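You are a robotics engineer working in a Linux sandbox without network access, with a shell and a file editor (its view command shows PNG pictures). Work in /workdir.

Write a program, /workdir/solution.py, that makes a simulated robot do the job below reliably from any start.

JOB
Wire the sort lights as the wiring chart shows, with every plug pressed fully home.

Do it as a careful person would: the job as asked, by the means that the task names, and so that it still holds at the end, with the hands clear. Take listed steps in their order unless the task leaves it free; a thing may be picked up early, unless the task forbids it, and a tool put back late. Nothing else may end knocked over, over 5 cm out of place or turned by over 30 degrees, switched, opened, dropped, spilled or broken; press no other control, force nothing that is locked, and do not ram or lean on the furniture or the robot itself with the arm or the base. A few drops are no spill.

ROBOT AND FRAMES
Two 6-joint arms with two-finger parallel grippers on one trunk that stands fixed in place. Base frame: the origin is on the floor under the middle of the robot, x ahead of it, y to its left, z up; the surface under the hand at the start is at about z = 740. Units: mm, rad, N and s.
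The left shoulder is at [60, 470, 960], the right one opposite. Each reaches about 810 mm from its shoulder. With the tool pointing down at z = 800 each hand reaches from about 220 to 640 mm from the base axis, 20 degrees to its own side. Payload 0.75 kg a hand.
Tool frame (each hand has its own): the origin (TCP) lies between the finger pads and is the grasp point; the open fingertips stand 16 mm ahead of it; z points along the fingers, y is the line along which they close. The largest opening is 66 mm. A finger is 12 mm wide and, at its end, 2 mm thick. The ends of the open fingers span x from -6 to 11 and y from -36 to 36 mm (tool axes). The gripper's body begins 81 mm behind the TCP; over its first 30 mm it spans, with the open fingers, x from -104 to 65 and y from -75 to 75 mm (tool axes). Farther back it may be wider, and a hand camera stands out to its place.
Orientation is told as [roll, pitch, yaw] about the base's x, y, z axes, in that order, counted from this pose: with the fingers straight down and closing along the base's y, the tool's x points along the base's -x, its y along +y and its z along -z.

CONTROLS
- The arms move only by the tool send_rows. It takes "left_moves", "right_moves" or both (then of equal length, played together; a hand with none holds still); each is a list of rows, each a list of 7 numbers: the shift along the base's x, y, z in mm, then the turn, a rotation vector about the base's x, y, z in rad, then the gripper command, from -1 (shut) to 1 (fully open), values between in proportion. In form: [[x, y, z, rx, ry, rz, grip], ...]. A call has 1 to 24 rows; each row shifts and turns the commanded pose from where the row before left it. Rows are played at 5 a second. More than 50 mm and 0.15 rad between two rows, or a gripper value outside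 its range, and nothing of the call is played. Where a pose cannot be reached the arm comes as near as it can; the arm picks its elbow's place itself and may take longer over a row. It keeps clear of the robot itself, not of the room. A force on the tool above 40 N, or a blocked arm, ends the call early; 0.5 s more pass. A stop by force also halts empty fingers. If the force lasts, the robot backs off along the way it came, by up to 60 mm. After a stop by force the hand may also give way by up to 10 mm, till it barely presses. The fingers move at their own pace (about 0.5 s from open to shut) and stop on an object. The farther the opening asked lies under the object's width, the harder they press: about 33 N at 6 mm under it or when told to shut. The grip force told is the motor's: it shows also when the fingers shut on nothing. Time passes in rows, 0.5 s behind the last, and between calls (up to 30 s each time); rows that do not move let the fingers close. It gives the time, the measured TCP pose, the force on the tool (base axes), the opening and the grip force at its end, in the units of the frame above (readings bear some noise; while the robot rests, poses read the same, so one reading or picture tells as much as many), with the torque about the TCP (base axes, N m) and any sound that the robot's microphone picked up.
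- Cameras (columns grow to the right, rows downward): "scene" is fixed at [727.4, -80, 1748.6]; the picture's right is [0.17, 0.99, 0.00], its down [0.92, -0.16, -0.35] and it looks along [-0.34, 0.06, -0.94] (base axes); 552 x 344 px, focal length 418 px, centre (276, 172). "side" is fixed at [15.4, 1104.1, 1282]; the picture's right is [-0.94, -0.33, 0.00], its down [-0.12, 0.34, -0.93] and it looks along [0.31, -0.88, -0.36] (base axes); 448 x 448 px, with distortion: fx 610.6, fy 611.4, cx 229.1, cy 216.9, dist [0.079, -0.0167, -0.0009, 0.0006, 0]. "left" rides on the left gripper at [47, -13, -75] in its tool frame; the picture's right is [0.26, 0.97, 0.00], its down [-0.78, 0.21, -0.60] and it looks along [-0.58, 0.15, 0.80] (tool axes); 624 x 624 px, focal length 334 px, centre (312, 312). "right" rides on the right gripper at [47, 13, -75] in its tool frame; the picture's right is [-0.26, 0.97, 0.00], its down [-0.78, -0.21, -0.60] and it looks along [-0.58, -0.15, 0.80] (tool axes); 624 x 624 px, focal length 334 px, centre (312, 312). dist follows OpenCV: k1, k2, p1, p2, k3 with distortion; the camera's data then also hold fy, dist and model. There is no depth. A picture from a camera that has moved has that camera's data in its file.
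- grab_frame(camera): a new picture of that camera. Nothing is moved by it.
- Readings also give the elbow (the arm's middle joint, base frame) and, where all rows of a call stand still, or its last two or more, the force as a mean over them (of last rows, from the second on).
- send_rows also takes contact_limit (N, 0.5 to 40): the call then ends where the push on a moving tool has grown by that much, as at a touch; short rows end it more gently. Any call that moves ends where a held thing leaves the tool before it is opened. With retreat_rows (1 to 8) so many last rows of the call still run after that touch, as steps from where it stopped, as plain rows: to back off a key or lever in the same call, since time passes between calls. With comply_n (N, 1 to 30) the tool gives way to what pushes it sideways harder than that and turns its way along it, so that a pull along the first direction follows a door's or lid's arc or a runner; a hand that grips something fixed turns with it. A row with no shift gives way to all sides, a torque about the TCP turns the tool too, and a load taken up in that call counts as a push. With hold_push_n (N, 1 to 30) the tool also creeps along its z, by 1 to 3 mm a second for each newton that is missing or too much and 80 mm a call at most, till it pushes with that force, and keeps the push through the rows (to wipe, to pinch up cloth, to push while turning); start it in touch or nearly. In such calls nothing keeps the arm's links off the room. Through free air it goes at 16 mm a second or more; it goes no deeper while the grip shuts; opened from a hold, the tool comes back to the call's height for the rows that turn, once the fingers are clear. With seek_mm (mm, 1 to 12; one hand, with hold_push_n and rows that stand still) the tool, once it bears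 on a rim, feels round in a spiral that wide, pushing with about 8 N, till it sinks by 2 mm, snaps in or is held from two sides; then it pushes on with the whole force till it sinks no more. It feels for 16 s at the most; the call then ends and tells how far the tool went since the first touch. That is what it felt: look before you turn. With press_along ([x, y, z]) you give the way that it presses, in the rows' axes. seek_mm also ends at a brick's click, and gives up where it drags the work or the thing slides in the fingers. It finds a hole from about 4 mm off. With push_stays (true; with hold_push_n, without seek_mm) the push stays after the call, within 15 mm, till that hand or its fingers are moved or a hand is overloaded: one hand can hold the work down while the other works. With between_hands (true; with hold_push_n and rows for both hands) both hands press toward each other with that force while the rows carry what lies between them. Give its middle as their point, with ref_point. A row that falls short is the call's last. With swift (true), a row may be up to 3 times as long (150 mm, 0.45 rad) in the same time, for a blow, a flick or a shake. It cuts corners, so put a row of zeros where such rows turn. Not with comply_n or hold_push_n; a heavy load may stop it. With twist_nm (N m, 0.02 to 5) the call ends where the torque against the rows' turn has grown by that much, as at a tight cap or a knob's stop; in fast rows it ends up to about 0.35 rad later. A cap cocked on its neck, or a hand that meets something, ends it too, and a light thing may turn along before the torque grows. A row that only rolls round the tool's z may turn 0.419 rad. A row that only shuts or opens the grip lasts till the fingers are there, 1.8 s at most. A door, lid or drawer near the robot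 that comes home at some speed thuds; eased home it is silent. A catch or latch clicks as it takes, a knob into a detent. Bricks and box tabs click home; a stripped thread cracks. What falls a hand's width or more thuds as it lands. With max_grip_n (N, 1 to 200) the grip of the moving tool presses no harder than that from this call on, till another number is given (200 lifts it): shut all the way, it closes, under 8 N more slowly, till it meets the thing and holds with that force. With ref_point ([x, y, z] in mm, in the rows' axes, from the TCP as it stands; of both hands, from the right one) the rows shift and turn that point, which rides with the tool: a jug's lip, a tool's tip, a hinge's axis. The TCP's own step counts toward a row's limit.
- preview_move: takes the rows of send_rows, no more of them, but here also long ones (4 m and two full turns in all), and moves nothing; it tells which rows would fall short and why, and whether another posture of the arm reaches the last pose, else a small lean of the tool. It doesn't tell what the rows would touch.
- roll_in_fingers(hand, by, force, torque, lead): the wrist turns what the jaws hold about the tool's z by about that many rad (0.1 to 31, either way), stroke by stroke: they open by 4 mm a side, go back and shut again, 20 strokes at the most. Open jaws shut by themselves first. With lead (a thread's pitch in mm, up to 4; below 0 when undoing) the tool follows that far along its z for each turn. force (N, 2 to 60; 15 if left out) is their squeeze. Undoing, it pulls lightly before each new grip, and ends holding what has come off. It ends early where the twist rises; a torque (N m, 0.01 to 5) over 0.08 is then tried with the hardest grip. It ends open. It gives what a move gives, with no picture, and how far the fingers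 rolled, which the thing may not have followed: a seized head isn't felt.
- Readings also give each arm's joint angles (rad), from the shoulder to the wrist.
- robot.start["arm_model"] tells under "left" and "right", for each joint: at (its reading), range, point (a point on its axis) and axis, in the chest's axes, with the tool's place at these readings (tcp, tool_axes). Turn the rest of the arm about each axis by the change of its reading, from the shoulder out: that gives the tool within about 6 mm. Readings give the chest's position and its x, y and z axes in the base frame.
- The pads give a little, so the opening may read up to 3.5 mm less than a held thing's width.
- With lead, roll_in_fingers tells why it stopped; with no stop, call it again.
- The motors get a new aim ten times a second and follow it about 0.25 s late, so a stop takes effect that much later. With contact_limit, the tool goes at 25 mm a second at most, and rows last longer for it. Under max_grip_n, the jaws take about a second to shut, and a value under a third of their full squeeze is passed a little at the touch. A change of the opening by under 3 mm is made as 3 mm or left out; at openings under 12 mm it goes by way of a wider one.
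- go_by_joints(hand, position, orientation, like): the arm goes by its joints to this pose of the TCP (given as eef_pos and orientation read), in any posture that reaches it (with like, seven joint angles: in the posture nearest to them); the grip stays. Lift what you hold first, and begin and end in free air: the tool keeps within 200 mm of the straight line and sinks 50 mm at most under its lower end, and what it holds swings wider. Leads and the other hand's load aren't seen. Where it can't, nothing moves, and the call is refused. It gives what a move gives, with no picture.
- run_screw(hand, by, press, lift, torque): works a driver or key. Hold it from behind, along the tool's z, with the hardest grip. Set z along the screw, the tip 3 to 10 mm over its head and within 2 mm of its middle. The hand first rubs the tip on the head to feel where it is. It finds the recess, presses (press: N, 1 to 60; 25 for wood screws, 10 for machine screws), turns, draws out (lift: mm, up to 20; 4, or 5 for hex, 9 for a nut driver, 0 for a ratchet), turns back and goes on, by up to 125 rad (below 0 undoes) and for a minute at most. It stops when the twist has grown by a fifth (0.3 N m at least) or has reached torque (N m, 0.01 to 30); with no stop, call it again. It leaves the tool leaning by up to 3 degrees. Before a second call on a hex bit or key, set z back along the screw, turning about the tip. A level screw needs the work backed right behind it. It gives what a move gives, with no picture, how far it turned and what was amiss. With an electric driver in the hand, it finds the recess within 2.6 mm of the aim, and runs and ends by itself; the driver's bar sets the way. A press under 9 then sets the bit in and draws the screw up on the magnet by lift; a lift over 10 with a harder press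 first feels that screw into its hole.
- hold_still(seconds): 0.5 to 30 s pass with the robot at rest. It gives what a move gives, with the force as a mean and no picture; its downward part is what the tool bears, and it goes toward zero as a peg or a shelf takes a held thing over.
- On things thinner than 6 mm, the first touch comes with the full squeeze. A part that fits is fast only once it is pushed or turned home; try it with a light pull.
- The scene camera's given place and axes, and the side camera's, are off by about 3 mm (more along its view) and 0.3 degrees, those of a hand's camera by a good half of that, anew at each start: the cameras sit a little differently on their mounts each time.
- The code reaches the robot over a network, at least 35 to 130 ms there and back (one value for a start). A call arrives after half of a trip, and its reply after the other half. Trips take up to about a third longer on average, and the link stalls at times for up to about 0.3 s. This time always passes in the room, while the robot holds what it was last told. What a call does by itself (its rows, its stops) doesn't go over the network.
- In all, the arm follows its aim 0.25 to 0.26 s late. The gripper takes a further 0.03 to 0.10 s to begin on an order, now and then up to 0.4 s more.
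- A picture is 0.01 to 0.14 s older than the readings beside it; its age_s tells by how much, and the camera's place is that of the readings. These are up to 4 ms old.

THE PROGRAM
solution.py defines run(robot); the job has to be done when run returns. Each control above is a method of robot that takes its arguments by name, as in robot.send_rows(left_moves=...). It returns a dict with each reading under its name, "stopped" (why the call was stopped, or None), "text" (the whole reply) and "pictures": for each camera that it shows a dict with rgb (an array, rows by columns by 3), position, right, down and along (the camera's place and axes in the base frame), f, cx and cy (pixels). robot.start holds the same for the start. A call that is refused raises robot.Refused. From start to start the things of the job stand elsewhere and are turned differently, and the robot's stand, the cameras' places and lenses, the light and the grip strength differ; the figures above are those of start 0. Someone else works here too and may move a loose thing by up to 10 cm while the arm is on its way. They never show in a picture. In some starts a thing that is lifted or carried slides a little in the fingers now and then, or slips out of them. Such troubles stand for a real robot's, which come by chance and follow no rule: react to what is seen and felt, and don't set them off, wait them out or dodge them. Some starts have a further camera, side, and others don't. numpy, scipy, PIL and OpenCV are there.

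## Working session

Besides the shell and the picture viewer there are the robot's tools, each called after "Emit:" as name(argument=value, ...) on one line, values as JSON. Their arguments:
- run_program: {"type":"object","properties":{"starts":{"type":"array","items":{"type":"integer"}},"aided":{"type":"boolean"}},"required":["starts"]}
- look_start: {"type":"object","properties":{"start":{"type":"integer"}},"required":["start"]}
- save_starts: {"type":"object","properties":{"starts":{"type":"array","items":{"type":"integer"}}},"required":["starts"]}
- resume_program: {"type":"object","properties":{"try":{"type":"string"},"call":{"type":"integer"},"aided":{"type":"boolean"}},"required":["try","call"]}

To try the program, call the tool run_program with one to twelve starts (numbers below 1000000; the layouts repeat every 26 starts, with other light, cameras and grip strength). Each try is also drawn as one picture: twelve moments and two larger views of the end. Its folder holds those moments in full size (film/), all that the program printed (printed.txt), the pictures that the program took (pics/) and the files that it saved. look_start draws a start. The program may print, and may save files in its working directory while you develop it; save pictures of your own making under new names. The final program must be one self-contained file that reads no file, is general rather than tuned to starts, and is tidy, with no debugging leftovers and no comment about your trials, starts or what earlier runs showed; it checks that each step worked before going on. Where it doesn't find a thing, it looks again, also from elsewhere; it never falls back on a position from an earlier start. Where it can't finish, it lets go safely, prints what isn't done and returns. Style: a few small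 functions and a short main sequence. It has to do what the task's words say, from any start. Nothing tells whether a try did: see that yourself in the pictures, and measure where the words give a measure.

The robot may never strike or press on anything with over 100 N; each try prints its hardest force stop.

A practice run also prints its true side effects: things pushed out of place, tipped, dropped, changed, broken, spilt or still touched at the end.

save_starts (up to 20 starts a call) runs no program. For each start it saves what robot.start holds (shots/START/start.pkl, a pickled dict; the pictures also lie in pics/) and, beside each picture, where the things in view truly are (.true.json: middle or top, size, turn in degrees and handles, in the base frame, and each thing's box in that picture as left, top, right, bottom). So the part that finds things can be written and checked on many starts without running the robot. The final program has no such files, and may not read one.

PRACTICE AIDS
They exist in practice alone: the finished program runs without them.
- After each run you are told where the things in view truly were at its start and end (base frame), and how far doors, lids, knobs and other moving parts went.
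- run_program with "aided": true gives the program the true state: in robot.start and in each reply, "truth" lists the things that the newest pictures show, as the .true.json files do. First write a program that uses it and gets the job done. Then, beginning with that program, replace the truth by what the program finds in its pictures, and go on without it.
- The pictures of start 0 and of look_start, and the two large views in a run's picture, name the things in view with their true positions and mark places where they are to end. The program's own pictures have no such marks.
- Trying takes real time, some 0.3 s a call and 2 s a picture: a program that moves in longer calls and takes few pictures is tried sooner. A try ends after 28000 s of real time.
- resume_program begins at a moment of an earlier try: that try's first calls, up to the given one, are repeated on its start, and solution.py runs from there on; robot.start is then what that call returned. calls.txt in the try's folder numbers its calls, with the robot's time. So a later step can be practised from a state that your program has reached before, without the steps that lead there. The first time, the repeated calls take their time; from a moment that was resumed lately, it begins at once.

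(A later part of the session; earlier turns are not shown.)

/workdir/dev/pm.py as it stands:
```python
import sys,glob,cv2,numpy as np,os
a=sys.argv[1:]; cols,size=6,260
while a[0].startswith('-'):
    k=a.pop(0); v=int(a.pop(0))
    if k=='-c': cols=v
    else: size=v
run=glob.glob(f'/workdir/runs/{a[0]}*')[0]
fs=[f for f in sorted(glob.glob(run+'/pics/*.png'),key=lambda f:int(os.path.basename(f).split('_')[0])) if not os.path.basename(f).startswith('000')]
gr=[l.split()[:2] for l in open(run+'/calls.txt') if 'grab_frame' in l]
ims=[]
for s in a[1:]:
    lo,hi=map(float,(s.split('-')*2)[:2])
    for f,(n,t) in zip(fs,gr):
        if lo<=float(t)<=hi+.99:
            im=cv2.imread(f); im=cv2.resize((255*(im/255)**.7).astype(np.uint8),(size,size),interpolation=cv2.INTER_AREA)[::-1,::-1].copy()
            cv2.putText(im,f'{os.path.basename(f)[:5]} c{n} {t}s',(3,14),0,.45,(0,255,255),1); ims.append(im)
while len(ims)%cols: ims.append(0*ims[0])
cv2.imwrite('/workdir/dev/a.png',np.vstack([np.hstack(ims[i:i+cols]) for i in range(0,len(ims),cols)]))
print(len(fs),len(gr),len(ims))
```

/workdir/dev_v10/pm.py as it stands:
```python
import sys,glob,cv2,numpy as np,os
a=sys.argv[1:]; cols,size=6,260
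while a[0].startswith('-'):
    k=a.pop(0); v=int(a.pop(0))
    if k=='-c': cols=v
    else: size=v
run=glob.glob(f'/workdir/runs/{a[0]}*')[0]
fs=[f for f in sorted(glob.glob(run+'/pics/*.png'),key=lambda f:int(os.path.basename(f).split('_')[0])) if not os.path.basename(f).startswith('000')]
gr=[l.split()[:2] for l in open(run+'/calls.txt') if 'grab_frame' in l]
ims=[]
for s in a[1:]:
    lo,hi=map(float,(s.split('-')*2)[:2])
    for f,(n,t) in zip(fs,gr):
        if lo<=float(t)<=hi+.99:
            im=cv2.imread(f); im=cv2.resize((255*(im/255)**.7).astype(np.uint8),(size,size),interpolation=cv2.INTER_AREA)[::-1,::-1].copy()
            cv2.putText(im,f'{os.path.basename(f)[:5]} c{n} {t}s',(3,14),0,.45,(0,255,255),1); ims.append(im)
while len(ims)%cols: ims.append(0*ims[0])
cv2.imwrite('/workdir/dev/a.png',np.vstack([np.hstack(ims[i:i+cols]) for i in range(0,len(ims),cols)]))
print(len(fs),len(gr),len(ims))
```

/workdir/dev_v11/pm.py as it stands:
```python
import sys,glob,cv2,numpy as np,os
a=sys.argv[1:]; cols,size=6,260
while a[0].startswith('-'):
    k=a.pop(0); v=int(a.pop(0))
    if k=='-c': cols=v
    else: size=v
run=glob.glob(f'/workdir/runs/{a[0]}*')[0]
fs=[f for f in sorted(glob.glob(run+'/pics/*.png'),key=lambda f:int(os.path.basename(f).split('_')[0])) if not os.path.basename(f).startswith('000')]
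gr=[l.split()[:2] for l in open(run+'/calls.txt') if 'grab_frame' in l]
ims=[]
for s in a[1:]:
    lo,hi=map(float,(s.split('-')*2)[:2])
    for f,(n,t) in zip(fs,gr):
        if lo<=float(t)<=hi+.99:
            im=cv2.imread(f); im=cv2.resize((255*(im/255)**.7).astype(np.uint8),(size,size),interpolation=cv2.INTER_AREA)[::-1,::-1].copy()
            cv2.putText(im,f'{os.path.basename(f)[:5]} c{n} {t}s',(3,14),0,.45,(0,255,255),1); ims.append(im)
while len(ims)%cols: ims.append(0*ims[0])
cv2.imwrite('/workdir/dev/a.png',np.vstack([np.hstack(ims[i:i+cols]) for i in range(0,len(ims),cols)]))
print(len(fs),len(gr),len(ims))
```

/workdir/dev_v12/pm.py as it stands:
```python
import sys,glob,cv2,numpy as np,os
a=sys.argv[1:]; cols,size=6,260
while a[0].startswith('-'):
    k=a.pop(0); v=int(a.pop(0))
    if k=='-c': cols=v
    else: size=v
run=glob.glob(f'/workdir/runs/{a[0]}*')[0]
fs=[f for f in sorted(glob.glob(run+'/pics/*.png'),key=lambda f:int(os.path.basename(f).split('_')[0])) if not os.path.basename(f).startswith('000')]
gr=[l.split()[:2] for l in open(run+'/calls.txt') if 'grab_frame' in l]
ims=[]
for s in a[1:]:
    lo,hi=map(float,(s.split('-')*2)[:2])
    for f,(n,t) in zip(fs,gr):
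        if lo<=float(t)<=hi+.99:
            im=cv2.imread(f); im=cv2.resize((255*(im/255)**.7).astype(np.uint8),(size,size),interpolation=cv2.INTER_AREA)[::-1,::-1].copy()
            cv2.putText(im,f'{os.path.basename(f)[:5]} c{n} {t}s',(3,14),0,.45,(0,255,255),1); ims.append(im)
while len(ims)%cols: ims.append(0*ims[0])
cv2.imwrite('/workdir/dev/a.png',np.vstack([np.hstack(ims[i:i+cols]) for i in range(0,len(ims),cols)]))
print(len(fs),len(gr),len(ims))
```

```bash
cd /workdir && cat dev/w_job.py
```

```text
from w_cell import *

# ---------------------------------------------------------------------------------------------------------------------
# Finding the plug that is to be seated next

# Where a lead's loose plug is looked for: distance before the row, aside from the seated one, and least merit.
SEARCH = ((100, 0, 1.5), (110, 120, 1.5), (110, -120, 1.5), (210, 0, 0.5), (70, 50, 0.5), (70, -50, 0.5),
          (130, 190, 0), (130, -190, 0))


def measured(cell, seen):
    """The full pose of a spotted plug, from a closer look if need be; None if it is no plug."""
    plug = fit_lying([seen.view], seen)
    if plug.score < 0.6 or np.linalg.norm(plug.middle() - plug.view.place) > 330:
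        again = [each for each in cell.look_for_plugs(patch(seen.middle(), 40, 40), 210)
                 if each.kind == seen.kind and same_place(each, seen, 20)]
        plug = max((fit_lying([each.view], each) for each in again), key=SCORE, default=None)
    if plug is None or plug.score < 0.45:
        cell.loose = apart_from(cell.loose, [seen], 8)
        return None
    return plug


def fellows(cell, plug):
    """The other loose plugs of the same kind."""
    return [other for other in apart_from(cell.loose, [plug]) if other.kind == plug.kind]


def cord_end(cell, plug):
    """Where a plug's cord is seen to lead: 1 onto the units, -1 to another loose plug, 0 out of sight."""
    path = trace_cord(plug.view, plug)
    for other in fellows(cell, plug):
        near = np.linalg.norm(plug.view.on_plane(path, BENCH + 7) - other.middle(), axis=1) < 8
        if near.argmax() > max(25, len(path) - 9):
            return -1
    return int(plug.view.on_plane(path, TOP)[:, 0].max() > cell.survey.state[0] + FRONT + 4)


def partner_of(cell, plug):
    """The loose plug that lies abreast of this one, and so most likely belongs to its lead; or None."""
    def mismatch(other):
        along, aside, _ = (other.middle() - plug.middle()) @ plug.level_axes()
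        return abs(along) + 0.2 * abs(aside) + 100 * np.linalg.norm(other.axes[:2, 0] - plug.axes[:2, 0])

    return min((other for other in fellows(cell, plug) if mismatch(other) < 70), key=mismatch, default=None)


def find_lead(cell, kind, names):
    """The plugs of the loose lead of this kind that lies nearest to these sockets."""
    def remoteness(plug):
        doubtful = plug.view is not None and plug.score < 1.05  # cords that lie side by side may look like a plug
        return abs(plug.middle()[1] - y) + 500 * doubtful

    def known():
        return sorted((plug for plug in cell.loose if plug.kind == kind), key=remoteness)

    y = np.mean([cell.socket(name)[1] for name in names])
    half_done = sum(KINDS[name] == kind for name in cell.seated) % 2
    for attempt in range(7):
        if not known() or attempt == 3:
            cell.sweep()
            continue
        nearest = known()[0]
        middle = (nearest.middle() + (partner_of(cell, nearest) or nearest).middle()) / 2
        points = np.vstack([patch(middle - 40 * X, 70, 70), patch(nearest.middle(), 25, 25)])
        found = cell.look_for_plugs(points, 230 + 25 * (attempt % 4))
        cell.loose = [plug for plug in cell.loose if not (half_done and plug in found and cord_end(cell, plug) > 0)]
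        left = known()
        if left and left[0] in found:
            plugs = [measured(cell, plug) for plug in left if plug in found and same_place(plug, left[0], 75)]
            if any(plugs):
                return [plug for plug in plugs if plug]
    raise Lost(f'no {kind} lead is found')


def in_disorder(cell):
    """Whether more link plugs have come or gone than the lead in work accounts for."""
    now, before = ([plug for plug in plugs if plug.kind == 'link'] for plugs in (cell.loose, cell.untouched))
    return len(apart_from(now, before) + apart_from(before, now)) > 2


def find_free_end(cell, kind, name):
    """The loose plug of the lead that sits in this socket; among leads that have moved, only a plain case counts."""
    def merit(plug):
        if kind != 'link':
            return 2 + plug.score
        expected = same_place(plug, cell.expected, 30) and plug.axes[:, 0] @ cell.expected.axes[:, 0] > 0.7
        unmoved, paired = any(same_place(plug, old, 8) for old in cell.untouched), partner_of(cell, plug) is not None
        return 2 * cord_end(cell, plug) - plug.axes[0, 0] + 2 * expected - 4 * unmoved - paired

    likely, y = cell.expected.middle() + 15 * X, cell.socket(name)[1]
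    elsewhere = [(cell.bench(before, y + aside), least) for before, aside, least in SEARCH]
    for middle, least in ((likely, 1.5), *elsewhere, (likely, -0.9)):
        found = [plug for plug in cell.look_for_plugs(patch(middle, 90, 100), 270, 0.2 * X - Z)
                 if plug.kind == kind and np.linalg.norm(plug.middle() - cell.socket(name)) < 340]
        least = 2.4 if in_disorder(cell) else least
        LOG('  merits', *[(round(merit(plug), 1), cord_end(cell, plug)) for plug in found], 'least', least)  # DEV
        for seen in sorted((plug for plug in found if merit(plug) > least), key=merit, reverse=True):
            plug = measured(cell, seen)
            if plug:
                cell.expected = plug
                return [plug]
    raise Lost(f'the other end of the lead in {name} is not found')


# ---------------------------------------------------------------------------------------------------------------------
# Planning a grasp, and the way from it to a socket

GRIP_BACK, GRIP_AHEAD = 20.0, 8.5  # the grip lies so far behind the body's front face, and so far ahead of the TCP
HOVER = 24.0  # height of the tip over a socket while the plug is measured
CORD_ASIDE = 60.0  # the cord of a plug that is held upright hangs so far to its side
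UPRIGHT = np.c_[-Z, -Y, -X]  # the axes of a seated plug
TURNS = {'link': (0, 180), 'scanner': (0, 180), 'power': (0, -30, 30, -60, 60)}  # degrees at which a plug goes in
Grasp = namedtuple('Grasp', 'cost plug arm lean cant pose posture')


def held_pose(kind, lean, by_faces=False):
    """A plug in the fingers, leaning from their line toward the camera (degrees), held by its sides or its faces."""
    along = rot(np.radians(lean) * Y) @ Z
    wide = np.cross(along, -Y) if by_faces else -Y
    return Plug(kind, GRIP_AHEAD * Z + GRIP_BACK * along, np.c_[along, wide, np.cross(along, wide)])


def edgewise(held):
    """Whether the fingers hold a plug by its broad faces."""
    return abs(held.axes[1, 1]) < 0.7


def crooked(arm, held):
    """Whether the fingers have caught a plug by its corners."""
    return arm.opening > BODY[held.kind][1] - 0.2


def holds(arm):
    """Whether the shut fingers still have their plug."""
    return arm.opening > 9


def tool_for(held, place, axes):
    """The tool pose that puts a held plug at this place, with these axes."""
    R = axes @ held.axes.T
    return place - R @ held.place, R


def drawn_back(pose, back, up=0):
    """A tool pose moved back along the fingers, and up."""
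    p, R = pose
    return p - back * R[:, 2] + up * Z, R


def grasp_pose(plug, lean, skew, cant=0):
    """The tool pose for taking a lying plug, turned from its line by skew and from level by cant (degrees)."""
    along = rot(np.radians(skew) * Z) @ plug.axes[:, 0]
    across = rot(np.radians(cant) * along) @ unit(np.cross(Z, along))
    place = plug.at(-GRIP_BACK * X) + GRIP_BACK * along
    return tool_for(held_pose(plug.kind, lean), place, np.c_[along, across, np.cross(along, across)])


def roll_of(plug):
    """How far a lying plug is rolled about its line (degrees); a twisted cord may keep it from lying flat."""
    return np.degrees(np.arctan2(plug.axes[2, 1], plug.axes[2, 2]))


def cornerwise(plug, cant):
    """How likely fingers that are canted by so many degrees are to catch a plug by its corners."""
    return ramp(abs((roll_of(plug) - cant + 45) % 90 - 45), 9, 17)


def seated_pose(cell, name, turn):
    """Place and axes of a plug that is home in this socket, turned by so many degrees."""
    return cell.socket(name), rot((cell.survey.state[3] + np.radians(turn)) * Z) @ UPRIGHT


def free_room(cell, places):
    """How far these places are from the other loose plugs and from the cords behind them."""
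    clutter = np.array([other.at(-back * X) for other in cell.untouched for back in range(0, 181, 30)] + [9999 * X])
    return min(np.linalg.norm((clutter - place)[:, :2], axis=1).min() for place in places)


def dragged(cell, landing, name, share):
    """The place on the bench that lies this share of the way from a landing place to a socket."""
    return landing + share * (cell.socket(name) - landing) * (X + Y)


def landing_place(cell, first, second):
    """A free place for the lead's other plug to come down, and to be dragged a little toward the first socket."""
    def merit(landing):
        places = [dragged(cell, landing, first, share) for share in (0, 0.25, 0.45)]
        y = places[1][1]
        astray, inward = abs(y - a - np.clip(b - a, -100, 100) / 2), max(0, 110 - y * np.sign(b))
        return min(free_room(cell, places), 75) - 0.25 * astray - 0.5 * inward

    a, b = cell.socket(first)[1], cell.socket(second)[1]
    return max((cell.bench(235, y) for y in cell.before_row(a + np.arange(-150, 151, 10))), key=merit)


def lifting(arm, held, pose, whole):
    """The poses that raise a plug from the bench, or its whole lead."""
    p, R = pose
    ways = (-10 * R[:, 2], 0), (30 * unit(shoulder(arm.sign) - p), 1)
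    poses = [[(p + 60 * Z + way * (X + Y), rot(yaw * Z) @ R, cost + 4 * abs(yaw))
              for way, cost in ways for yaw in (0, -0.3, 0.3)]]
    if whole:
        poses.append([(np.r_[(p - back * R @ held.axes[:, 0])[:2], 1000], rot(angle * R[:, 1]) @ R,
                       abs(back - 40) / 40 + abs(angle - 0.25)) for back in (0, 40, 90) for angle in (-0.3, 0.25, 0.6)])
    return poses


def trailing(arm, start, end):
    """The poses that let a hanging plug down from above a place, and trail its cord toward the end pose."""
    p, R = end
    stages = (start + 290 * Z, 1), (start + 240 * Z, 1), ((start + p) / 2 * (X + Y) + 10 * X + 940 * Z, 2)
    return [[(place - 50 * pitch * X, rot(yaw * Z) @ rot(pitch * Y) @ R, weight * (pitch + abs(yaw)))
             for pitch in (0, 0.35, 0.7) for yaw in (0, 0.5 * arm.sign)] for place, weight in stages]


def entries(cell, arm, held, names):
    """Cost, socket and turn of the ways in which this hand can push its plug home."""
    for name, turn in itertools.product(names, TURNS[held.kind]):
        home = tool_for(held, *seated_pose(cell, name, turn))
        strains = [strain(q) for q in arm.postures(*home) if roomy(q)]
        if strains and cell.clearance(*home) > (3.5 if edgewise(held) else 2):
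            outer = abs(cell.socket(name)[1]) > min(abs(cell.socket(other)[1]) for other in names)
            yield 1.5 * min(strains) + 2 * (1 - unit(home[1][:2, 2])[0]) + 1.5 * outer, name, turn


def plan_carry(cell, arm, held, pose, names, start=None):
    """Postures, socket, turn and landing place of the best way from the pose of a grasp to above a socket; or None."""
    def way(between):
        poses = lifting(arm, held, pose, whole) + between + [[(*hover, 0)]]
        return route(arm, [[(*pose, 0)]] + poses) if start is None else route(arm, poses, start)

    def way_with_cord_at(side):
        cost, keys = way(trailing(arm, landing - side * arm.sign * CORD_ASIDE * Y, hover))
        roll = (keys[3] - keys[2])[[3, 5]].sum() if keys else 0  # the cord falls to the side to which the hand rolls
        return cost + 9 * (roll * side < 0), keys

    whole = len(names) == 2
    for _, name, turn in sorted(entries(cell, arm, held, names)):
        hover = drawn_back(tool_for(held, *seated_pose(cell, name, turn)), 0, HOVER + SHELL[held.kind][0])
        landing = landing_place(cell, name, *set(names) - {name}) if whole else None
        _, keys = min(map(way_with_cord_at, (1, -1)), key=COST) if whole else way([])
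        if keys:
            return keys, name, turn, landing
    return None


def crowding(plug):
    """How much of other leads lies where the fingers have to go."""
    clutter = np.maximum.reduce([lead_mask(plug.view, kind) for kind in BODY])
    beside = [(a - GRIP_BACK, k * (BODY[plug.kind][1] / 2 + b), -4)
              for a in range(-9, 10, 3) for b in (6, 8, 10, 12) for k in (1, -1)]
    return float(sample(clutter, plug.view.project(plug.at(np.array(beside)))).mean())


def grasps(cell, plug, arm, cant=0):
    """Every way for this arm to take a plug; ways that have failed cost more."""
    crowd, earlier = 12 * crowding(plug), [old for old in cell.tried if same_place(old.plug, plug, 12)]
    for lean, skew in itertools.product(range(44, 125, 4), (0, -12, 12)):
        pose = grasp_pose(plug, lean, skew, cant)
        near = drawn_back(pose, 32, 6)
        room = min(cell.clearance(*drawn_back(pose, 0, abs(cant) / 5)), cell.clearance(*near))
        failed = sum(2 + 2 * (old.arm is arm and abs(lean - old.lean) < 7) for old in earlier)
        cost = crowd + failed + abs(skew) / 3 + abs(cant) / 15 + ((lean - 56) / 10) ** 2 + 3 * ramp(room, 15, 3)
        for q in arm.postures(*pose) if room > 3 else []:
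            if roomy(q) and arm.straight(q, *near):
                yield Grasp(cost + strain(q), plug, arm, lean, cant, pose, q)


def plan_grasp(cell, plugs, names):
    """The grasp that leads best to one of the sockets or, failing that, lets the plug be laid elsewhere."""
    options = []
    for plug, arm in itertools.product(plugs, cell.arms):
        for grasp in grasps(cell, plug, arm):
            held = held_pose(plug.kind, grasp.lean)
            options.append((grasp.cost + 12, grasp, None))
            options += [(grasp.cost + cost, grasp, held) for cost, *_ in sorted(entries(cell, arm, held, names))[:1]]
    for _, grasp, held in sorted(options, key=COST):
        if held is None or plan_carry(cell, grasp.arm, held, grasp.pose, names):
            return grasp
    raise Trouble('no hand can take the plug')


# ---------------------------------------------------------------------------------------------------------------------
# Taking a plug up, and laying it down

def found_again(view, plug):
    """The plug as a near view shows it, which may be some way from where it was expected."""
    found, span = fit_lying([plug.view, view], plug), np.arange(-60, 60, 1.5)
    if found.score < 0.62:
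        spotted = spot_plugs(view, plug.kind, plug.middle()[0] + span, plug.middle()[1] + span)
        found = max([found] + [fit_lying([view], seen) for seen in spotted if same_place(seen, plug, 22)], key=SCORE)
    KEEP('near', view, plug=found, before=plug)  # DEV
    LOG('near', found.score, found.middle(), describe(found), 'was', plug.middle(), describe(plug))  # DEV
    if found.score < 0.45 or not same_place(found, plug, 22) or unit(found.axes[:2, 0]) @ unit(plug.axes[:2, 0]) < 0.93:
        raise Trouble('the plug is not where it was seen')
    return found
< truncated lines 298-576 >
...+ 25 * Z), R, 12)
    arm.line(back + 9 * Z - R @ FINGER_CORNER, R, 8)
    arm.settle(FINGER_CORNER, back + 6 * Z, R, 1.3, 3)
    arm.set_opening(8)
    arm.settle(FINGER_CORNER, back + 3 * Z, R, 0.9, 4)
    arm.nudge(FINGER_CORNER, back - Z, R)
    for force in (7, 13, 18, 22, 24, 26, 28, 30, 31):
        before = height()
        press(force)
        LOG('  back', force, arm.pose()[0] + arm.pose()[1] @ FINGER_CORNER - back, arm.reply[arm.side + '_force'], arm.opening, arm.snapped)  # DEV
        if (arm.snapped and force > 22 or arm.force > 32) and before - height() < 0.4:
            break
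    for size, way in itertools.product((6, 10), (Y, -Y, X, -X)):
        snapped = arm.snapped
        press(force - 2 * (arm.force > 32), size * way * (not snapped))
        LOG('  rock', size * way, arm.pose()[0] + arm.pose()[1] @ FINGER_CORNER - back, arm.reply[arm.side + '_force'], arm.opening, arm.snapped)  # DEV
        if snapped:
            return


def still_standing(cell, view, name):
    """The plug in a socket and its gap; a socket that looks empty from farther away too is noted as such."""
    cell.home.discard(name)
    plug, gap = standing(cell, view, name)
    if plug:
        return plug, gap
    if standing_from_afar(cell, name)[0]:
        raise Trouble(f'the plug in {name} is hidden from near by')
    del cell.seated[name]
    raise Trouble(f'the plug has not stayed in {name}')


def press_home(cell, arm, name):
    """With the open hand just before a socket: press its plug till it has been heard to snap and is seen to be home."""
    (plug, gap), R = still_standing(cell, cell.picture(arm), name), arm.pose()[1]
    for presses in range(1, 5):
        CHECK(cell, 'back', arm=arm, plug=plug, name=name)  # DEV
        try:
            press_back(arm, plug, gap, R)
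        except Trouble as trouble:
            print(f'pressing in {name}: {trouble}')
            LOG('TROUBLE in press', trouble)  # DEV
        cell.seated[name] = arm.snapped
        let_go(arm, plug.kind)
        plug, gap = still_standing(cell, cell.picture(arm), name)
        if arm.snapped and gap < HOME_GAP + 0.7 * presses:
            cell.home.add(name)
            return


def draw_free(cell, arm):
    """Raise a lead gently till it hangs clear of all others; tells whether it has come free."""
    p, R = arm.pose()
    for pitch, yaw in itertools.product((0, -0.25, -0.5, -1, 0.5), (0, 0.6, -0.6)):
        top = cell.bench(200, p[1]) + 470 * Z, rot(yaw * arm.sign * Z) @ rot(pitch * Y) @ R
        path = arm.straight(arm.q, *top)
        if path and all(map(roomy, path)) and path[-1][2] > 0.92:
            LOG('DRAW', pitch, yaw, path[-1])  # DEV
            return arm.creep(*top)
    LOG('DRAW impossible', p, arm.q)  # DEV
    return False


def seat(cell, arm, held, names, anchor):
    """Bring the held plug to one of these sockets and press it home, or at least lay it where that can be done.

    anchor is the socket in which the lead's other plug sits, if any.
    """
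    origin = arm.pose()
    try:
        plan = None if crooked(arm, held) else plan_carry(cell, arm, held, origin, names, arm.q)
        if plan is None:
            raise Trouble('this hand cannot bring the plug to its socket as it holds it')
        keys, name, turn, landing = plan
        LOG('CARRY', name, turn, landing, 'Q' if edgewise(held) else '')  # DEV
        if not anchor:
            cell.expected = cell.lying(held.kind, 165, dragged(cell, landing, name, 0.25)[1], 180)
        for q in keys[1:]:
            aloft = not anchor and q is keys[3] and draw_free(cell, arm)
            aloft and KEEP('dbg', View(arm.robot.grab_frame(camera='scene')['pictures']['scene']))  # DEV
            arm.travel(cell.way(arm, q, 15, 120 if aloft else 30 if anchor and q is keys[-1] else 0))
        insert(cell, arm, held, name, turn)
    except Trouble:
        LOG('TROUBLE holding', __import__('sys').exc_info()[1], arm.opening)  # DEV
        if holds(arm):
            lay_down(cell, arm, held, names, anchor, origin)
        elif not anchor:
            cell.loose = [plug for plug in cell.loose if plug.kind != held.kind]
        raise
    cell.seated[name], cell.in_doubt = arm.snapped, None
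    let_go(arm, held.kind)
    press_home(cell, arm, name)
    LOG('SEATED', name, arm.reply['time_s'], *['PROUD'] * (name not in cell.home))  # DEV


def come_before(cell, name, distance):
    """Bring an open hand so far before a seated plug; gives the arm and the turn with which it would hold the plug."""
    held, opening = held_pose(KINDS[name], 56), BODY[KINDS[name]][1] + 13
    options = [(cost, turn, arm) for arm in cell.arms for cost, _, turn in entries(cell, arm, held, [name])]
    _, turn, arm = min(options, key=COST, default=(0, 0, cell.arms[int(cell.socket(name)[1] < 0)]))
    postures = arm.postures(*drawn_back(tool_for(held, *seated_pose(cell, name, turn)), distance, 14))
    if not postures:
        raise Trouble(f'no hand reaches {name}')
    cell.go(arm, min(postures, key=lambda q: strain(q) + 0.2 * np.abs(q - arm.q).sum()))
    if abs(arm.opening - opening) > 5:
        arm.set_opening(opening)
    return arm, turn


def wipe(arm, start, end, R):
    """Set the fingertips down on a unit at one place, and let them glide to another."""
    for place, step in ((start + 20 * Z, 10), (start, 4), (end, 4)):
        arm.line(place - R @ FINGER_CORNER, R, step)
        LOG('  wipe', arm.pose()[0] + arm.pose()[1] @ FINGER_CORNER - place, arm.reply[arm.side + '_force'], np.degrees(np.arccos(-R[2, 2])), arm.q)  # DEV


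def clear_foot(cell, name):
    """Wipe to and fro beside a seated plug, to draw out any cord that lies under its edge."""
    def easy(axes):
        path = arm.straight(arm.q, foot + 6 * ahead - axes @ FINGER_CORNER, axes)
        return path and all(roomy(q) and abs(q[4]) > 0.25 for q in path)

    arm, _ = come_before(cell, name, 50)
    view, R = cell.picture(arm), arm.pose()[1]
    foot, ahead = socket_in_view(cell, view, name)[0], unit(R[:, 2] * (X + Y))
    LOG('WIPE', name)  # DEV
    steep = next(filter(easy, (R @ rot(pitch * Y) for pitch in (0.45, 0.3, 0.15))), R)
    try:
        arm.set_opening(BODY[KINDS[name]][1] + 8)
        wipe(arm, foot - 6 * ahead, foot + 13 * ahead, R)
        wipe(arm, foot + 6 * ahead, foot - 20 * ahead, steep)
    except Trouble as trouble:
        print(f'wiping beside {name}: {trouble}')
    let_go(arm, KINDS[name])


def pull_out(cell, arm, held, name, p, R):
    """Take the plug in a socket with the tool in this pose, and pull till it is out."""
    arm.line(p - 16 * R[:, 2], R, 8)
    arm.settle(0 * Z, p - 12 * R[:, 2], R, 1.0, 4)
    arm.line(p, R, 4)
    arm.set_opening(0)
    if not holds(arm):
        del cell.seated[name]
        raise Trouble(f'no plug stands in {name}')
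    for force, way in zip(range(6, 39, 2), itertools.cycle((Y, X, -Y, -X))):
        with contextlib.suppress(Trouble):  # the call may be stopped as the plug gives
            arm.push(held.tip(), -force, 3 * way * (force > 20))
        LOG('  pull', force, arm.pose()[0] - p, arm.reply[arm.side + '_force'], arm.opening)  # DEV
        if not holds(arm) or arm.opening > np.hypot(*BODY[held.kind][1:]):
            raise Trouble('the fingers do not hold the plug')
        if arm.pose()[0][2] > p[2] + SHELL[held.kind][0]:
            del cell.seated[name]
            return
    raise Trouble('the plug does not come out')


# ---------------------------------------------------------------------------------------------------------------------
# The job

CHART = [  # the wiring chart: the kind of each lead, and its two sockets
    ('link', 'B OUT', 'C IN'), ('link', 'C OUT', 'D IN'), ('link', 'D OUT', 'BUZZER IN'), ('link', 'A OUT', 'B IN'),
    ('link', 'CONTROLLER OUT', 'A IN'), ('scanner', 'SCANNER DATA', 'CONTROLLER DATA'),
    ('power', 'POWER DC', 'CONTROLLER DC')]
KINDS = {name: kind for kind, *names in CHART for name in names}


def progress(cell, names):
    """Those of a lead's sockets that are still empty, and the one that is not."""
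    waiting = [name for name in names if name not in cell.seated]
    return waiting, next((name for name in names if name in cell.seated), None)


def plug_in(cell, kind, names, anchor):
    """Find a plug for one of these sockets, take it and seat it."""
    grasp = plan_grasp(cell, find_free_end(cell, kind, anchor) if anchor else find_lead(cell, kind, names), names)
    plug = grasp.plug
    LOG('PLAN', names, grasp.arm.side, grasp.lean, plug.middle(), describe(plug), plug.score, crowding(plug), grasp.posture, grasp.cost)  # DEV
    cell.untouched = apart_from(cell.loose, [plug] if anchor else [plug, partner_of(cell, plug) or plug])
    held = pick(cell, grasp, names)
    cell.loose = list(cell.untouched)
    seat(cell, grasp.arm, held, names, anchor)


def plug_anew(cell, name):
    """Pull a seated plug out and seat it again; that also lays its lead's other plug afresh, if this is loose."""
    LOG('ANEW', name)  # DEV
    arm, turn = come_before(cell, name, 50)
    view, held = cell.picture(arm), held_pose(KINDS[name], 56)
    still_standing(cell, view, name)
    pull_out(cell, arm, held, name, *tool_for(held, *socket_in_view(cell, view, name, turn)))
    cell.untouched = list(cell.loose)
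    seat(cell, arm, held, *progress(cell, next(names for _, *names in CHART if name in names)))


def press_again(cell, name, gap):
    """Go back to a plug that was seen with this gap and press it home; if it will not go, plug it in anew."""
    LOG('AGAIN', name)  # DEV
    arm, _ = come_before(cell, name, 50)
    arm.snapped = cell.seated[name] and min(gap, standing(cell, cell.picture(arm), name)[1]) < 2.5
    press_home(cell, arm, name)
    if name not in cell.home:
        plug_anew(cell, name)


def see_to(cell, name, gap):
    """Press a doubtful plug again; while it still shows a gap, clear its foot of cords and press once more."""
    press_again(cell, name, gap)
    for _ in range(2):
        plug, gap = standing_from_afar(cell, name)
        if plug is None or gap < PINCH_GAP:
            return
        print(f'{name}: the plug still shows a gap of {gap:.1f} mm')
        clear_foot(cell, name)
        press_again(cell, name, gap)


def work_free(cell, arm):
    """Lift a hand gently. While a cord holds it back: give the cord slack, turn the hand another way, and try again."""
    arm.bend_elbow()
    p, R = arm.pose()
    loops = [np.mean([cell.socket(name)[1] for name in names]) for _, *names in CHART if not progress(cell, names)[0]]
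    toward = np.clip(min((y - p[1] for y in loops), key=abs, default=0), -100, 100)
    slack, heading = cell.bench(75, p[1] + toward) + 85 * Z, np.degrees(np.arctan2(-R[0, 1], R[1, 1]))
    for yaw, tilt in ((0, 0), (70, 0), (0, 30), (-70, 0), (0, -30), (90, 30), (0, 0), (-90, 30), (0, 0)):
        p, R = arm.pose()
        if arm.creep(p + (parking_place(arm.sign) - p) * [0.3, 0.3, 1], R):
            arm.hindered = False
            return
        KEEP('dbg', cell.picture(arm))  # DEV
        arm.creep((arm.pose()[0] + slack) / 2, R)
        arm.creep(slack, tool_axes(heading + yaw, tilt))
    raise Caught(f'something holds the {arm.side} hand fast')


def recover(cell, task, trouble):
    """Say what went wrong, open the hand that was at work and lift it clear."""
    print(f'{task}: {trouble}')
    LOG('TROUBLE', trouble)  # DEV
    for arm in cell.busy:
        try:
            arm.set_opening(max(arm.opening, 32))
            if arm.pose()[0][2] < 900:
                arm.back_off(35, 40)
        except Trouble as further:
            print(f'lifting the {arm.side} hand: {further}')
        if arm.hindered:
            LOG('WORK FREE', arm.side)  # DEV
            work_free(cell, arm)


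def take_stock(cell):
    """Look whether a socket that was worked at in vain holds a plug all the same, and press that home."""
    name, cell.in_doubt = cell.in_doubt, None
    try:
        plug, gap = standing_from_afar(cell, name)
        LOG('STOCK', name, gap)  # DEV
        if plug:
            cell.seated[name] = False
            press_again(cell, name, gap)
    except MISHAPS as trouble:
        recover(cell, name, trouble)


def survey_bench(cell):
    """Learn the errors of the arms, and where the leads lie."""
    for step in (cell.calibrate, cell.sweep):
        for _ in range(3):
            try:
                step()
                break
            except MISHAPS as trouble:
                recover(cell, 'looking over the bench', trouble)


def connect(cell, kind, names):
    """Put the two plugs of one lead into these sockets."""
    failures = 0
    for _ in range(24):
        if cell.in_doubt:
            take_stock(cell)
        waiting, anchor = progress(cell, names)
        if not waiting:
            return
        CHECK(cell, 'step')  # DEV
        try:
            if anchor and failures >= 7:
                failures = 0
                plug_anew(cell, anchor)
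            else:
                plug_in(cell, kind, waiting, anchor)
            failures = 0
        except MISHAPS as trouble:
            failures += 7 if isinstance(trouble, Lost) else 1
            recover(cell, ' - '.join(names), trouble)
            if isinstance(trouble, Lost) and not anchor:
                return


def check_row(cell):
    """Look along the seated plugs, and see to those that are not home."""
    view, faced = None, np.inf
    for name in sorted(cell.seated, key=SOCKETS.get):
        box = cell.socket(name) + 15 * Z + CORNERS * [7, 9, 15]
        try:
            if abs(SOCKETS[name] - faced) > 60 or sample(view.free, view.project(box)).min() < 1:
                view, faced = cell.picture(come_before(cell, name, 100)[0]), SOCKETS[name]
            plug, gap = standing(cell, view, name)
            if gap > HOME_GAP or plug.score < 0.42 or name not in cell.home:
                see_to(cell, name, gap)
        except MISHAPS as trouble:
            recover(cell, name, trouble)


def wire(cell):
    """Connect all leads, and go over them again while a plug is not home."""
    for _ in range(3):
        for kind, *names in CHART:
            connect(cell, kind, names)
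        CHECK(cell, 'final')  # DEV
        check_row(cell)
        if len(cell.home) == len(SOCKETS):
            return


def finish(cell):
    """Take both hands clear, and say what is not done."""
    for arm in cell.arms:
        try:
            if arm.hindered:
                work_free(cell, arm)
            cell.park(arm)
        except (Trouble, Caught) as trouble:
            print(f'parking the {arm.side} arm: {trouble}')
    missing = ', '.join(name for name in SOCKETS if name not in cell.home)
    print(f'Not done: no plug is home in {missing}.' if missing else 'All leads are wired and their plugs are home.')


def run(robot):
    cell = Cell(robot)
    try:
        survey_bench(cell)
        wire(cell)
    except Caught as trouble:
        print(f'The job is left: {trouble}.')
    finish(cell)
```

View /workdir/runs/071_start303/film.png

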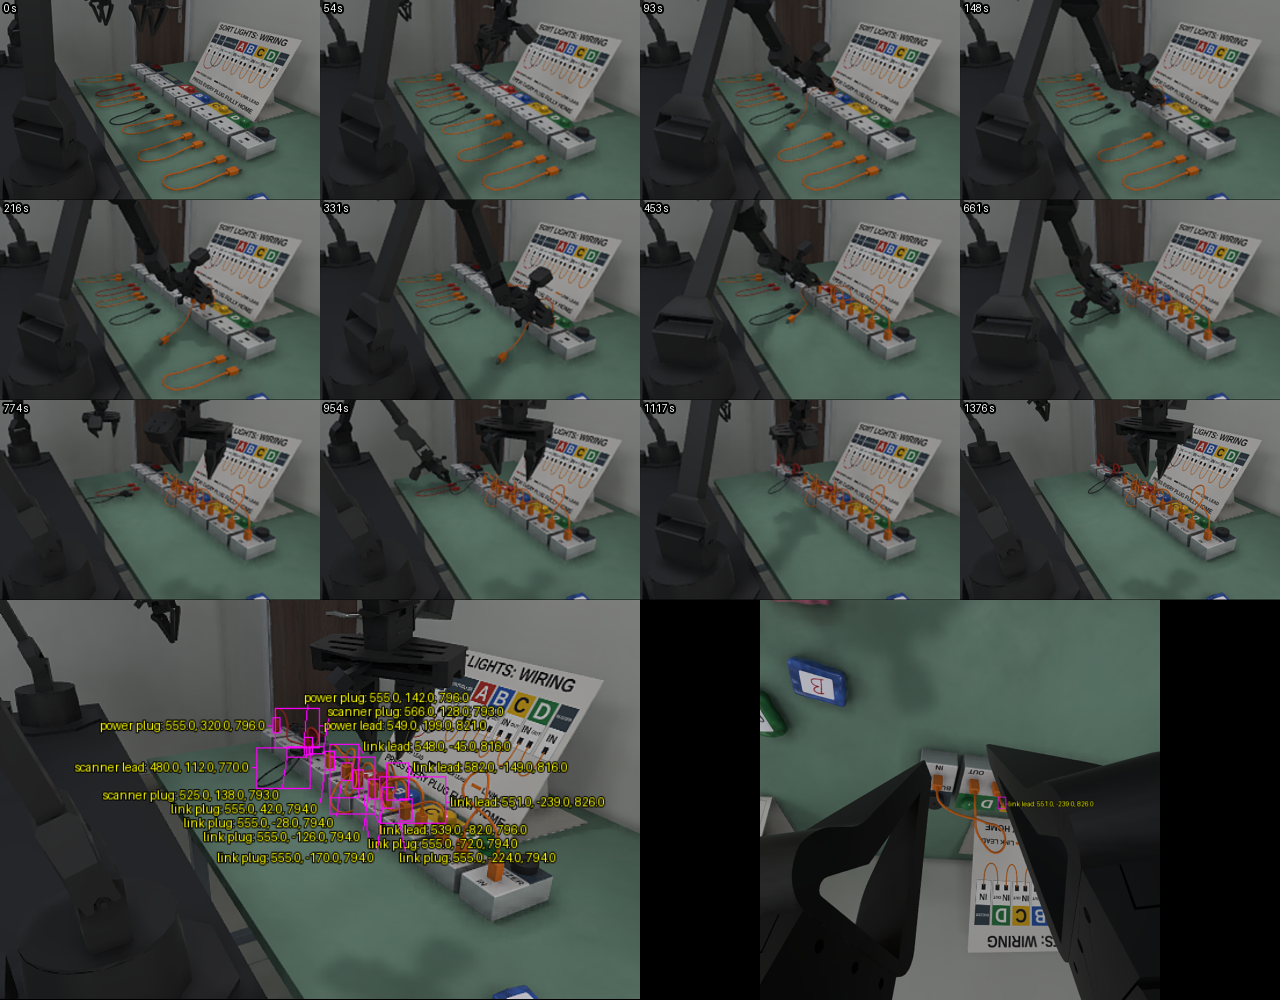

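```bash
cd /workdir && sed -n 296,580p dev/w_job.py
```

```text
        raise Trouble('the plug is not where it was seen')
    return found


def hemmed_in(cell, plug):
    """Whether a plug lies among the cords that hang from the units."""
    beside = np.array([(a, BODY[plug.kind][1] / 2 + b, 0) for a in range(-17, 8, 2) for b in (4, 6, 8, 10)])
    sides = plug.middle() + np.array([beside, beside * [1, -1, 1]]) @ plug.level_axes().T
    cords = sample(lead_mask(plug.view, 'link'), plug.view.project(sides)).mean(1).max()
    return cell.survey.state[0] - plug.middle()[0] < 80 and cords > 0.15


def come_near(cell, grasp, names):
    """Look at the plug from just above it, and amend the grasp by what that shows."""
    def cost(other):
        by_faces = plug.kind != 'power' and abs(np.sin(np.radians(roll_of(plug) - other.cant))) > 0.75
        useless = not any(entries(cell, arm, held_pose(plug.kind, other.lean, by_faces), names))
        return other.cost + abs(other.lean - grasp.lean) / 5 + 5 * useless + 10 * cornerwise(plug, other.cant)

    arm, opening = grasp.arm, BODY[grasp.plug.kind][1] + 18
    near = arm.solve(*drawn_back(grasp.pose, 32, 6), grasp.posture)
    high = arm.solve(*drawn_back(grasp.pose, 50, 45), grasp.posture)
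    if high is None or not roomy(high) or np.abs(high - near).max() > 1:
        high = near - [0, 0.08, 0, 0, 0, 0]
    cell.go(arm, high)
    arm.grip = opening / 33 - 1
    arm.travel(arm.swing(arm.q, near))
    if abs(arm.opening - opening) > 4:
        arm.set_opening(opening)
    plug = found_again(cell.picture(arm), grasp.plug)
    if len(names) == 1 and hemmed_in(cell, plug) and apart_from([plug], [old.plug for old in cell.tried[-6:]], 25):
        raise Lost('the plug lies among the cords of other leads')
    cants = [cant for cant in range(-42, 43, 7) if cant == 0 or cornerwise(plug, cant) < cornerwise(plug, 0)]
    options = [other for cant in cants for other in grasps(cell, plug, arm, cant)
               if arm.straight(arm.q, *drawn_back(other.pose, 22))]
    if not options:
        raise Trouble('the hand cannot take the plug as it lies')
    return min(options, key=cost)


def descend(arm, p, R):
    """Bring the open fingers down round a lying plug; one that lands on something else is spread to wipe it aside."""
    floor = BENCH - 16 * R[2, 2] + 6 * abs(R[2, 0]) + (arm.opening / 2 + 2) * abs(R[2, 1])
    p = np.r_[p[:2], max(p[2], floor)]
    arm.line(p - 22 * R[:, 2], R, 8)
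    arm.line(p - 12 * R[:, 2], R, 6)
    arm.settle(0 * Z, p - 9 * R[:, 2], R, 1.3, 3)
    try:
        arm.line(p - (1.5 if p[2] < floor + 1.5 else 0) * Z, R, 4)
    except Trouble as trouble:
        arm.set_opening(min(arm.opening + 30, 66))
        LOG('SPREAD', arm.opening, arm.pose()[0] - p, arm.reply[arm.side + '_force'])  # DEV
        raise Trouble('the fingers do not come down beside the plug') from trouble


def pick(cell, grasp, names):
    """Take a plug, and tell how it sits in the fingers."""
    arm, (_, width, thickness) = grasp.arm, BODY[grasp.plug.kind]
    try:
        grasp = come_near(cell, grasp, names)
    finally:
        cell.tried.append(grasp)
    LOG('CANT', grasp.cant, roll_of(grasp.plug), grasp.lean)  # DEV
    if abs(grasp.cant) > 10:
        arm.set_opening(width + 13)
    descend(arm, *grasp.pose)
    p, R = arm.pose()
    arm.set_opening(0)
    taken = grasp.plug.carried(-R.T @ p, R.T)
    lean = np.degrees(np.arctan2(taken.axes[0, 0], taken.axes[2, 0]))
    LOG('picked', arm.opening, arm.reply[arm.side + '_grip_force'], taken.place, grasp.lean, np.degrees(np.arcsin(taken.axes[1, 0])), lean)  # DEV
    if not thickness - 3.5 < arm.opening < np.hypot(width, thickness) + 2:
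        raise Trouble('the fingers do not hold the plug')
    held = held_pose(taken.kind, lean, width > thickness and arm.opening < (width + thickness) / 2 - 1.3)
    held.place = taken.place * [1, 0, 1]
    return held


def resting_places(cell, kind, names, anchor, y, far):
    """Cost and pose of the places near y where a plug could lie flat for a hand that reaches one of the sockets."""
    def takes(arm, pose):
        return any(roomy(q) and strain(q) < 2.5 for q in arm.postures(*pose)) and cell.clearance(*pose) > 8

    grips = [(arm, lean) for arm in cell.arms for lean in (48, 56, 64, 72)
             if any(entries(cell, arm, held_pose(kind, lean), names))]
    if anchor:
        spots = itertools.product((205, 175, 145), cell.before_row(y + np.arange(-180, 181, 30)), (180, 145, 215))
    else:
        spots = itertools.product((150, 120, 90), cell.before_row(y + np.arange(-480, 481, 20)), (0, -25, 25))
    for before, across, heading in spots:
        plug = cell.lying(kind, before, across, heading)
        if not anchor or np.linalg.norm(plug.place - cell.socket(anchor)) < 250:
            doubt = np.mean([not any(takes(arm, grasp_pose(plug, lean, skew)) for arm, lean in grips)
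                             for skew in (-40, -18, 0, 18, 40)])
            crowd = ramp(free_room(cell, [plug.place, plug.at(-40 * X)]), 55, 15)
            astray = abs(across - y) / 70 + abs(before - (205 if far else 145)) / 30 + 2 * abs(plug.axes[1, 0])
            failed = sum(same_place(old.plug, plug, 30) for old in cell.tried[-6:])
            yield 12 * doubt + 5 * crowd + astray + failed + np.random.rand(), plug


def resting_poses(cell, held, plug):
    """Tool poses that set a held plug down there, and their costs; one held edgewise is tipped either way by turns."""
    slants = [(pitch, 0, pitch / 20) for pitch in (0, 15, 30)]
    if edgewise(held):
        slants = [(pitch, 90 + way * tip, cost + 5 * ((way > 0) == cell.turnovers % 2))
                  for pitch, tip, cost in ((35, 65, 0), (25, 57, 0), (12, 50, 8), (12, 42, 16)) for way in (-1, 1)]
    for pitch, roll, cost in slants:
        tipped = Plug(held.kind, plug.place, plug.axes @ rot(np.radians(pitch) * Y) @ rot(np.radians(roll) * X))
        p, R = tool_for(held, plug.place + (BENCH + 4 - tipped.lowest()) * Z, tipped.axes)
        if cell.clearance(p, R) > 2:
            yield p, R, cost


def stretching(cell, anchor, plug, p, R):
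    """The poses that draw a seated lead nearly straight before its plug is laid, so that the cord's bend lies flat."""
    out = (plug.place - cell.socket(anchor)) * (X + Y)
    reaches = 295, 270, 245, np.linalg.norm(out)
    return [[(p + 50 * Z + unit(out) * reach - out, R, (295 - reach) / 20) for reach in reaches]]


def plan_rest(cell, arm, held, names, anchor, origin):
    """Pose of the plug, postures and last tool pose of the best way to lay it down; else of the way back to origin."""
    awry = anchor and (edgewise(held) or crooked(arm, held))
    y, options = np.mean([cell.socket(name)[1] for name in (*names, anchor) if name]), []
    if not anchor:
        y = np.clip(y, origin[0][1] - 80, origin[0][1] + 80)
    for cost, plug in sorted(resting_places(cell, held.kind, names, anchor, y, awry), key=COST):
        if options and cost > min(map(COST, options)):
            break
        for p, R, more in resting_poses(cell, held, plug):
            poses = lifting(arm, held, arm.pose(), False) + (stretching(cell, anchor, plug, p, R) if awry else [])
            way, keys = route(arm, poses + [[(p + 45 * Z, R, 0)], [(p, R, 0)]], arm.q)
            if keys:
                options.append((cost + more + 0.5 * way, plug, keys[1:-1], (p, R)))
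    if options:
        return min(options, key=COST)[1:]
    _, keys = route(arm, [[(*drawn_back(origin, 0, 30), 0)]], arm.q)
    return held.carried(*origin), keys[1:], drawn_back(origin, 0, 3)


def lay_down(cell, arm, held, names, anchor, origin):
    """Put the plug flat on the bench where a hand can take it to its socket; if hindered, at least off the units."""
    plug, keys, pose = plan_rest(cell, arm, held, names, anchor, origin)
    LOG('LAY DOWN', plug.middle(), describe(plug), describe(held.carried(*pose)))  # DEV
    cell.loose, cell.expected, cell.turnovers = cell.loose + [plug], plug, cell.turnovers + edgewise(held)
    try:
        for q in keys:
            arm.travel(cell.way(arm, q, 15))
        arm.line(*pose, 10)
    except Trouble:
        p, R = arm.pose()
        arm.creep(np.minimum(p, cell.bench(110, p[1]) + 50 * Z), R)
    arm.set_opening(BODY[held.kind][1] + 14)
    arm.back_off(40, 30)
    arm.set_opening(66)


# ---------------------------------------------------------------------------------------------------------------------
# Seating a plug

FINGER_CORNER = np.array([10.0, 0.0, 16.0])  # in tool axes; it presses on a plug's back
HOME_GAP = 0.45  # the most that may be seen between a plug's body and its unit
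PINCH_GAP = 0.7  # from this gap on, a cord may lie between them
PROBES = (  # where the tip is set down, ahead of and aside from the socket as seen, after each new picture
    ((0, 0), (-2, 0), (2, 0)), ((-1, 1.6), (1, -1.6), (-4, 0), (4, 0)), ((-1, -1.6), (1, 1.6), (0, 0), (-6, 0), (6, 0)))


def held_in_view(arm, view, held):
    """Measure the plug in the fingers, where it may have slid or turned."""
    def fit(spread, aheads, pitches):
        starts = [np.array([ahead, 0, 0, 0, pitch, 0])[order] for ahead in aheads for pitch in pitches]
        return fit_near(view, held.carried(p, R), np.array(spread)[order], starts)

    (p, R), order = arm.pose(), [0, 2, 1, 3, 5, 4] if edgewise(held) else [0, 1, 2, 3, 4, 5]
    found = fit([3, 1.5, 3, 0.02, 0.08, 0.02], [0], [-0.08, 0, 0.08])
    if found.score < 0.38:
        slid = fit([8, 1.5, 5, 0.03, 0.4, 0.03], [-7, 0, 7], [-0.35, 0, 0.35])
        found = slid if slid.score > found.score + 0.09 else found
    expected = held.carried(p, R)  # DEV
    KEEP('held', view, plug=found, before=expected)  # DEV
    LOG('held', found.score, (found.place - expected.place) @ expected.axes, np.degrees(turn_of(expected.axes.T @ found.axes)))  # DEV
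    return found.carried(-R.T @ p, R.T)


def socket_in_view(cell, view, name, turn=0):
    """Place of the socket and axes for its plug, as this picture shows them."""
    place, axes = seated_pose(cell, name, turn)
    if view.change is None:
        return place, axes
    seen_from, back = view.place + view.change[:3], rot(-view.change[3:])
    LOG('socket', name, view.place + back @ (place - seen_from) - place, np.degrees(view.change[3:]))  # DEV
    return view.place + back @ (place - seen_from), back @ axes


def depth_in(arm, held, socket):
    """How far the held plug's tip has sunk under the socket's mouth."""
    return socket[2] - held.carried(*arm.pose()).tip()[2]


def probe(arm, held, socket, goal, R):
    """Set the tip down at the goal and press; tells whether the plug has gone in."""
    tip, length = held.tip(), SHELL[held.kind][0]
    arm.line(goal + 10 * Z - R @ tip, R, 6)
    arm.line(goal + 4 * Z - R @ tip, R, 3)
    arm.settle(tip, goal + 2 * Z, R, 0.7)
    arm.nudge(tip, goal - 2 * Z, R)
    for force, least in ((6, -3), (11, 0.14 * length), (14, 0.25 * length), (17, 0.35 * length), (19, 0)):
        arm.push(tip, force)
        p, A = arm.pose()  # DEV
        depth = depth_in(arm, held, socket)
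        LOG('  probe', goal - socket, force, p + A @ tip - socket, np.degrees(turn_of(A @ R.T)), arm.reply[arm.side + '_force'], arm.snapped)  # DEV
        if arm.snapped or depth > 0.7 * length:
            break
        if depth < least:
            arm.push(tip, 0)
            return False
    return True


def insert(cell, arm, held, name, turn):
    """From above the socket: line the plug up and feel it into the hole."""
    CHECK(cell, 'hover', arm=arm, held=held, name=name, turn=turn)  # DEV
    arm.snapped, cell.in_doubt = False, name
    for offsets in PROBES:
        view = cell.picture(arm)
        held = held_in_view(arm, view, held)
        socket, axes = socket_in_view(cell, view, name, turn)
        home, R = tool_for(held, socket, axes)
        if held.score < 0.2 or cell.clearance(home, R) < 0:
            raise Trouble('the plug sits badly in the fingers')
        ahead = unit(R[:, 2] * (X + Y))
        try:
            for forth, aside in offsets:
                if probe(arm, held, socket, socket + forth * ahead + aside * np.cross(Z, ahead), R):
                    return
            arm.line(home + (HOVER + SHELL[held.kind][0]) * Z, R, 8)
        except Trouble:
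            if not holds(arm) or depth_in(arm, held, socket) < 2:
                raise
            return  # the plug sticks in the hole
    raise Trouble(f'the plug does not find the socket {name}')


def let_go(arm, kind):
    """Ease off, open the fingers a little and draw them back."""
    if arm.aim is not None:
        arm.push(0 * Z, 0)
    arm.set_opening(BODY[kind][1] + 13)
    arm.back_off(50, 14)


def standing(cell, view, name):
    """The plug that stands in a socket and how high it is above home; None if there is none."""
    kind, (socket, axes) = KINDS[name], socket_in_view(cell, view, name)
    plug = fit_near(view, Plug(kind, socket + 2 * Z, axes), np.array([6, 0.8, 0.6, 0.05, 0.05, 0.03]),
                    [(sink, 0, 0, 0, 0, 0) for sink in (2, -2, -6)])
    filled = sample(lead_mask(view, kind), view.project(plug.middle() + CORNERS * [4, 3, 9])).mean()
    KEEP('stand', view, plug=plug)  # DEV
    LOG('standing', name, plug.score, filled, plug.place - socket, np.degrees(turn_of(axes.T @ plug.axes)))  # DEV
    plug.place[2] = max(plug.place[2], socket[2])
    return (plug, plug.place[2] - socket[2]) if filled + plug.score > 0.85 else (None, np.inf)


def standing_from_afar(cell, name):
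    """The same, in a new picture from farther before the socket."""
    return standing(cell, cell.picture(come_before(cell, name, 100)[0]), name)


def press_back(arm, plug, gap, R):
    """Push on a standing plug's back with a fingertip on either side of its cord, and rock it till it snaps."""
    def height():
        p, A = arm.pose()
        return (p + A @ FINGER_CORNER - back)[2] + gap

    def press(force, aside=0 * X):
        if height() < -5:
            raise Trouble('the fingers have slid off the plug')
        arm.push(FINGER_CORNER, force, aside)

    back = plug.at(-BODY[plug.kind][0] * X)
    arm.line(back + 9 * Z - R @ (FINGER_CORNER + 25 * Z), R, 12)
    arm.line(back + 9 * Z - R @ FINGER_CORNER, R, 8)
    arm.settle(FINGER_CORNER, back + 6 * Z, R, 1.3, 3)
    arm.set_opening(8)
    arm.settle(FINGER_CORNER, back + 3 * Z, R, 0.9, 4)
```

```bash
cd /workdir/dev && python3 pm.py -c 6 -s 260 071_start303 640-930
```

```text
227 227 54
```

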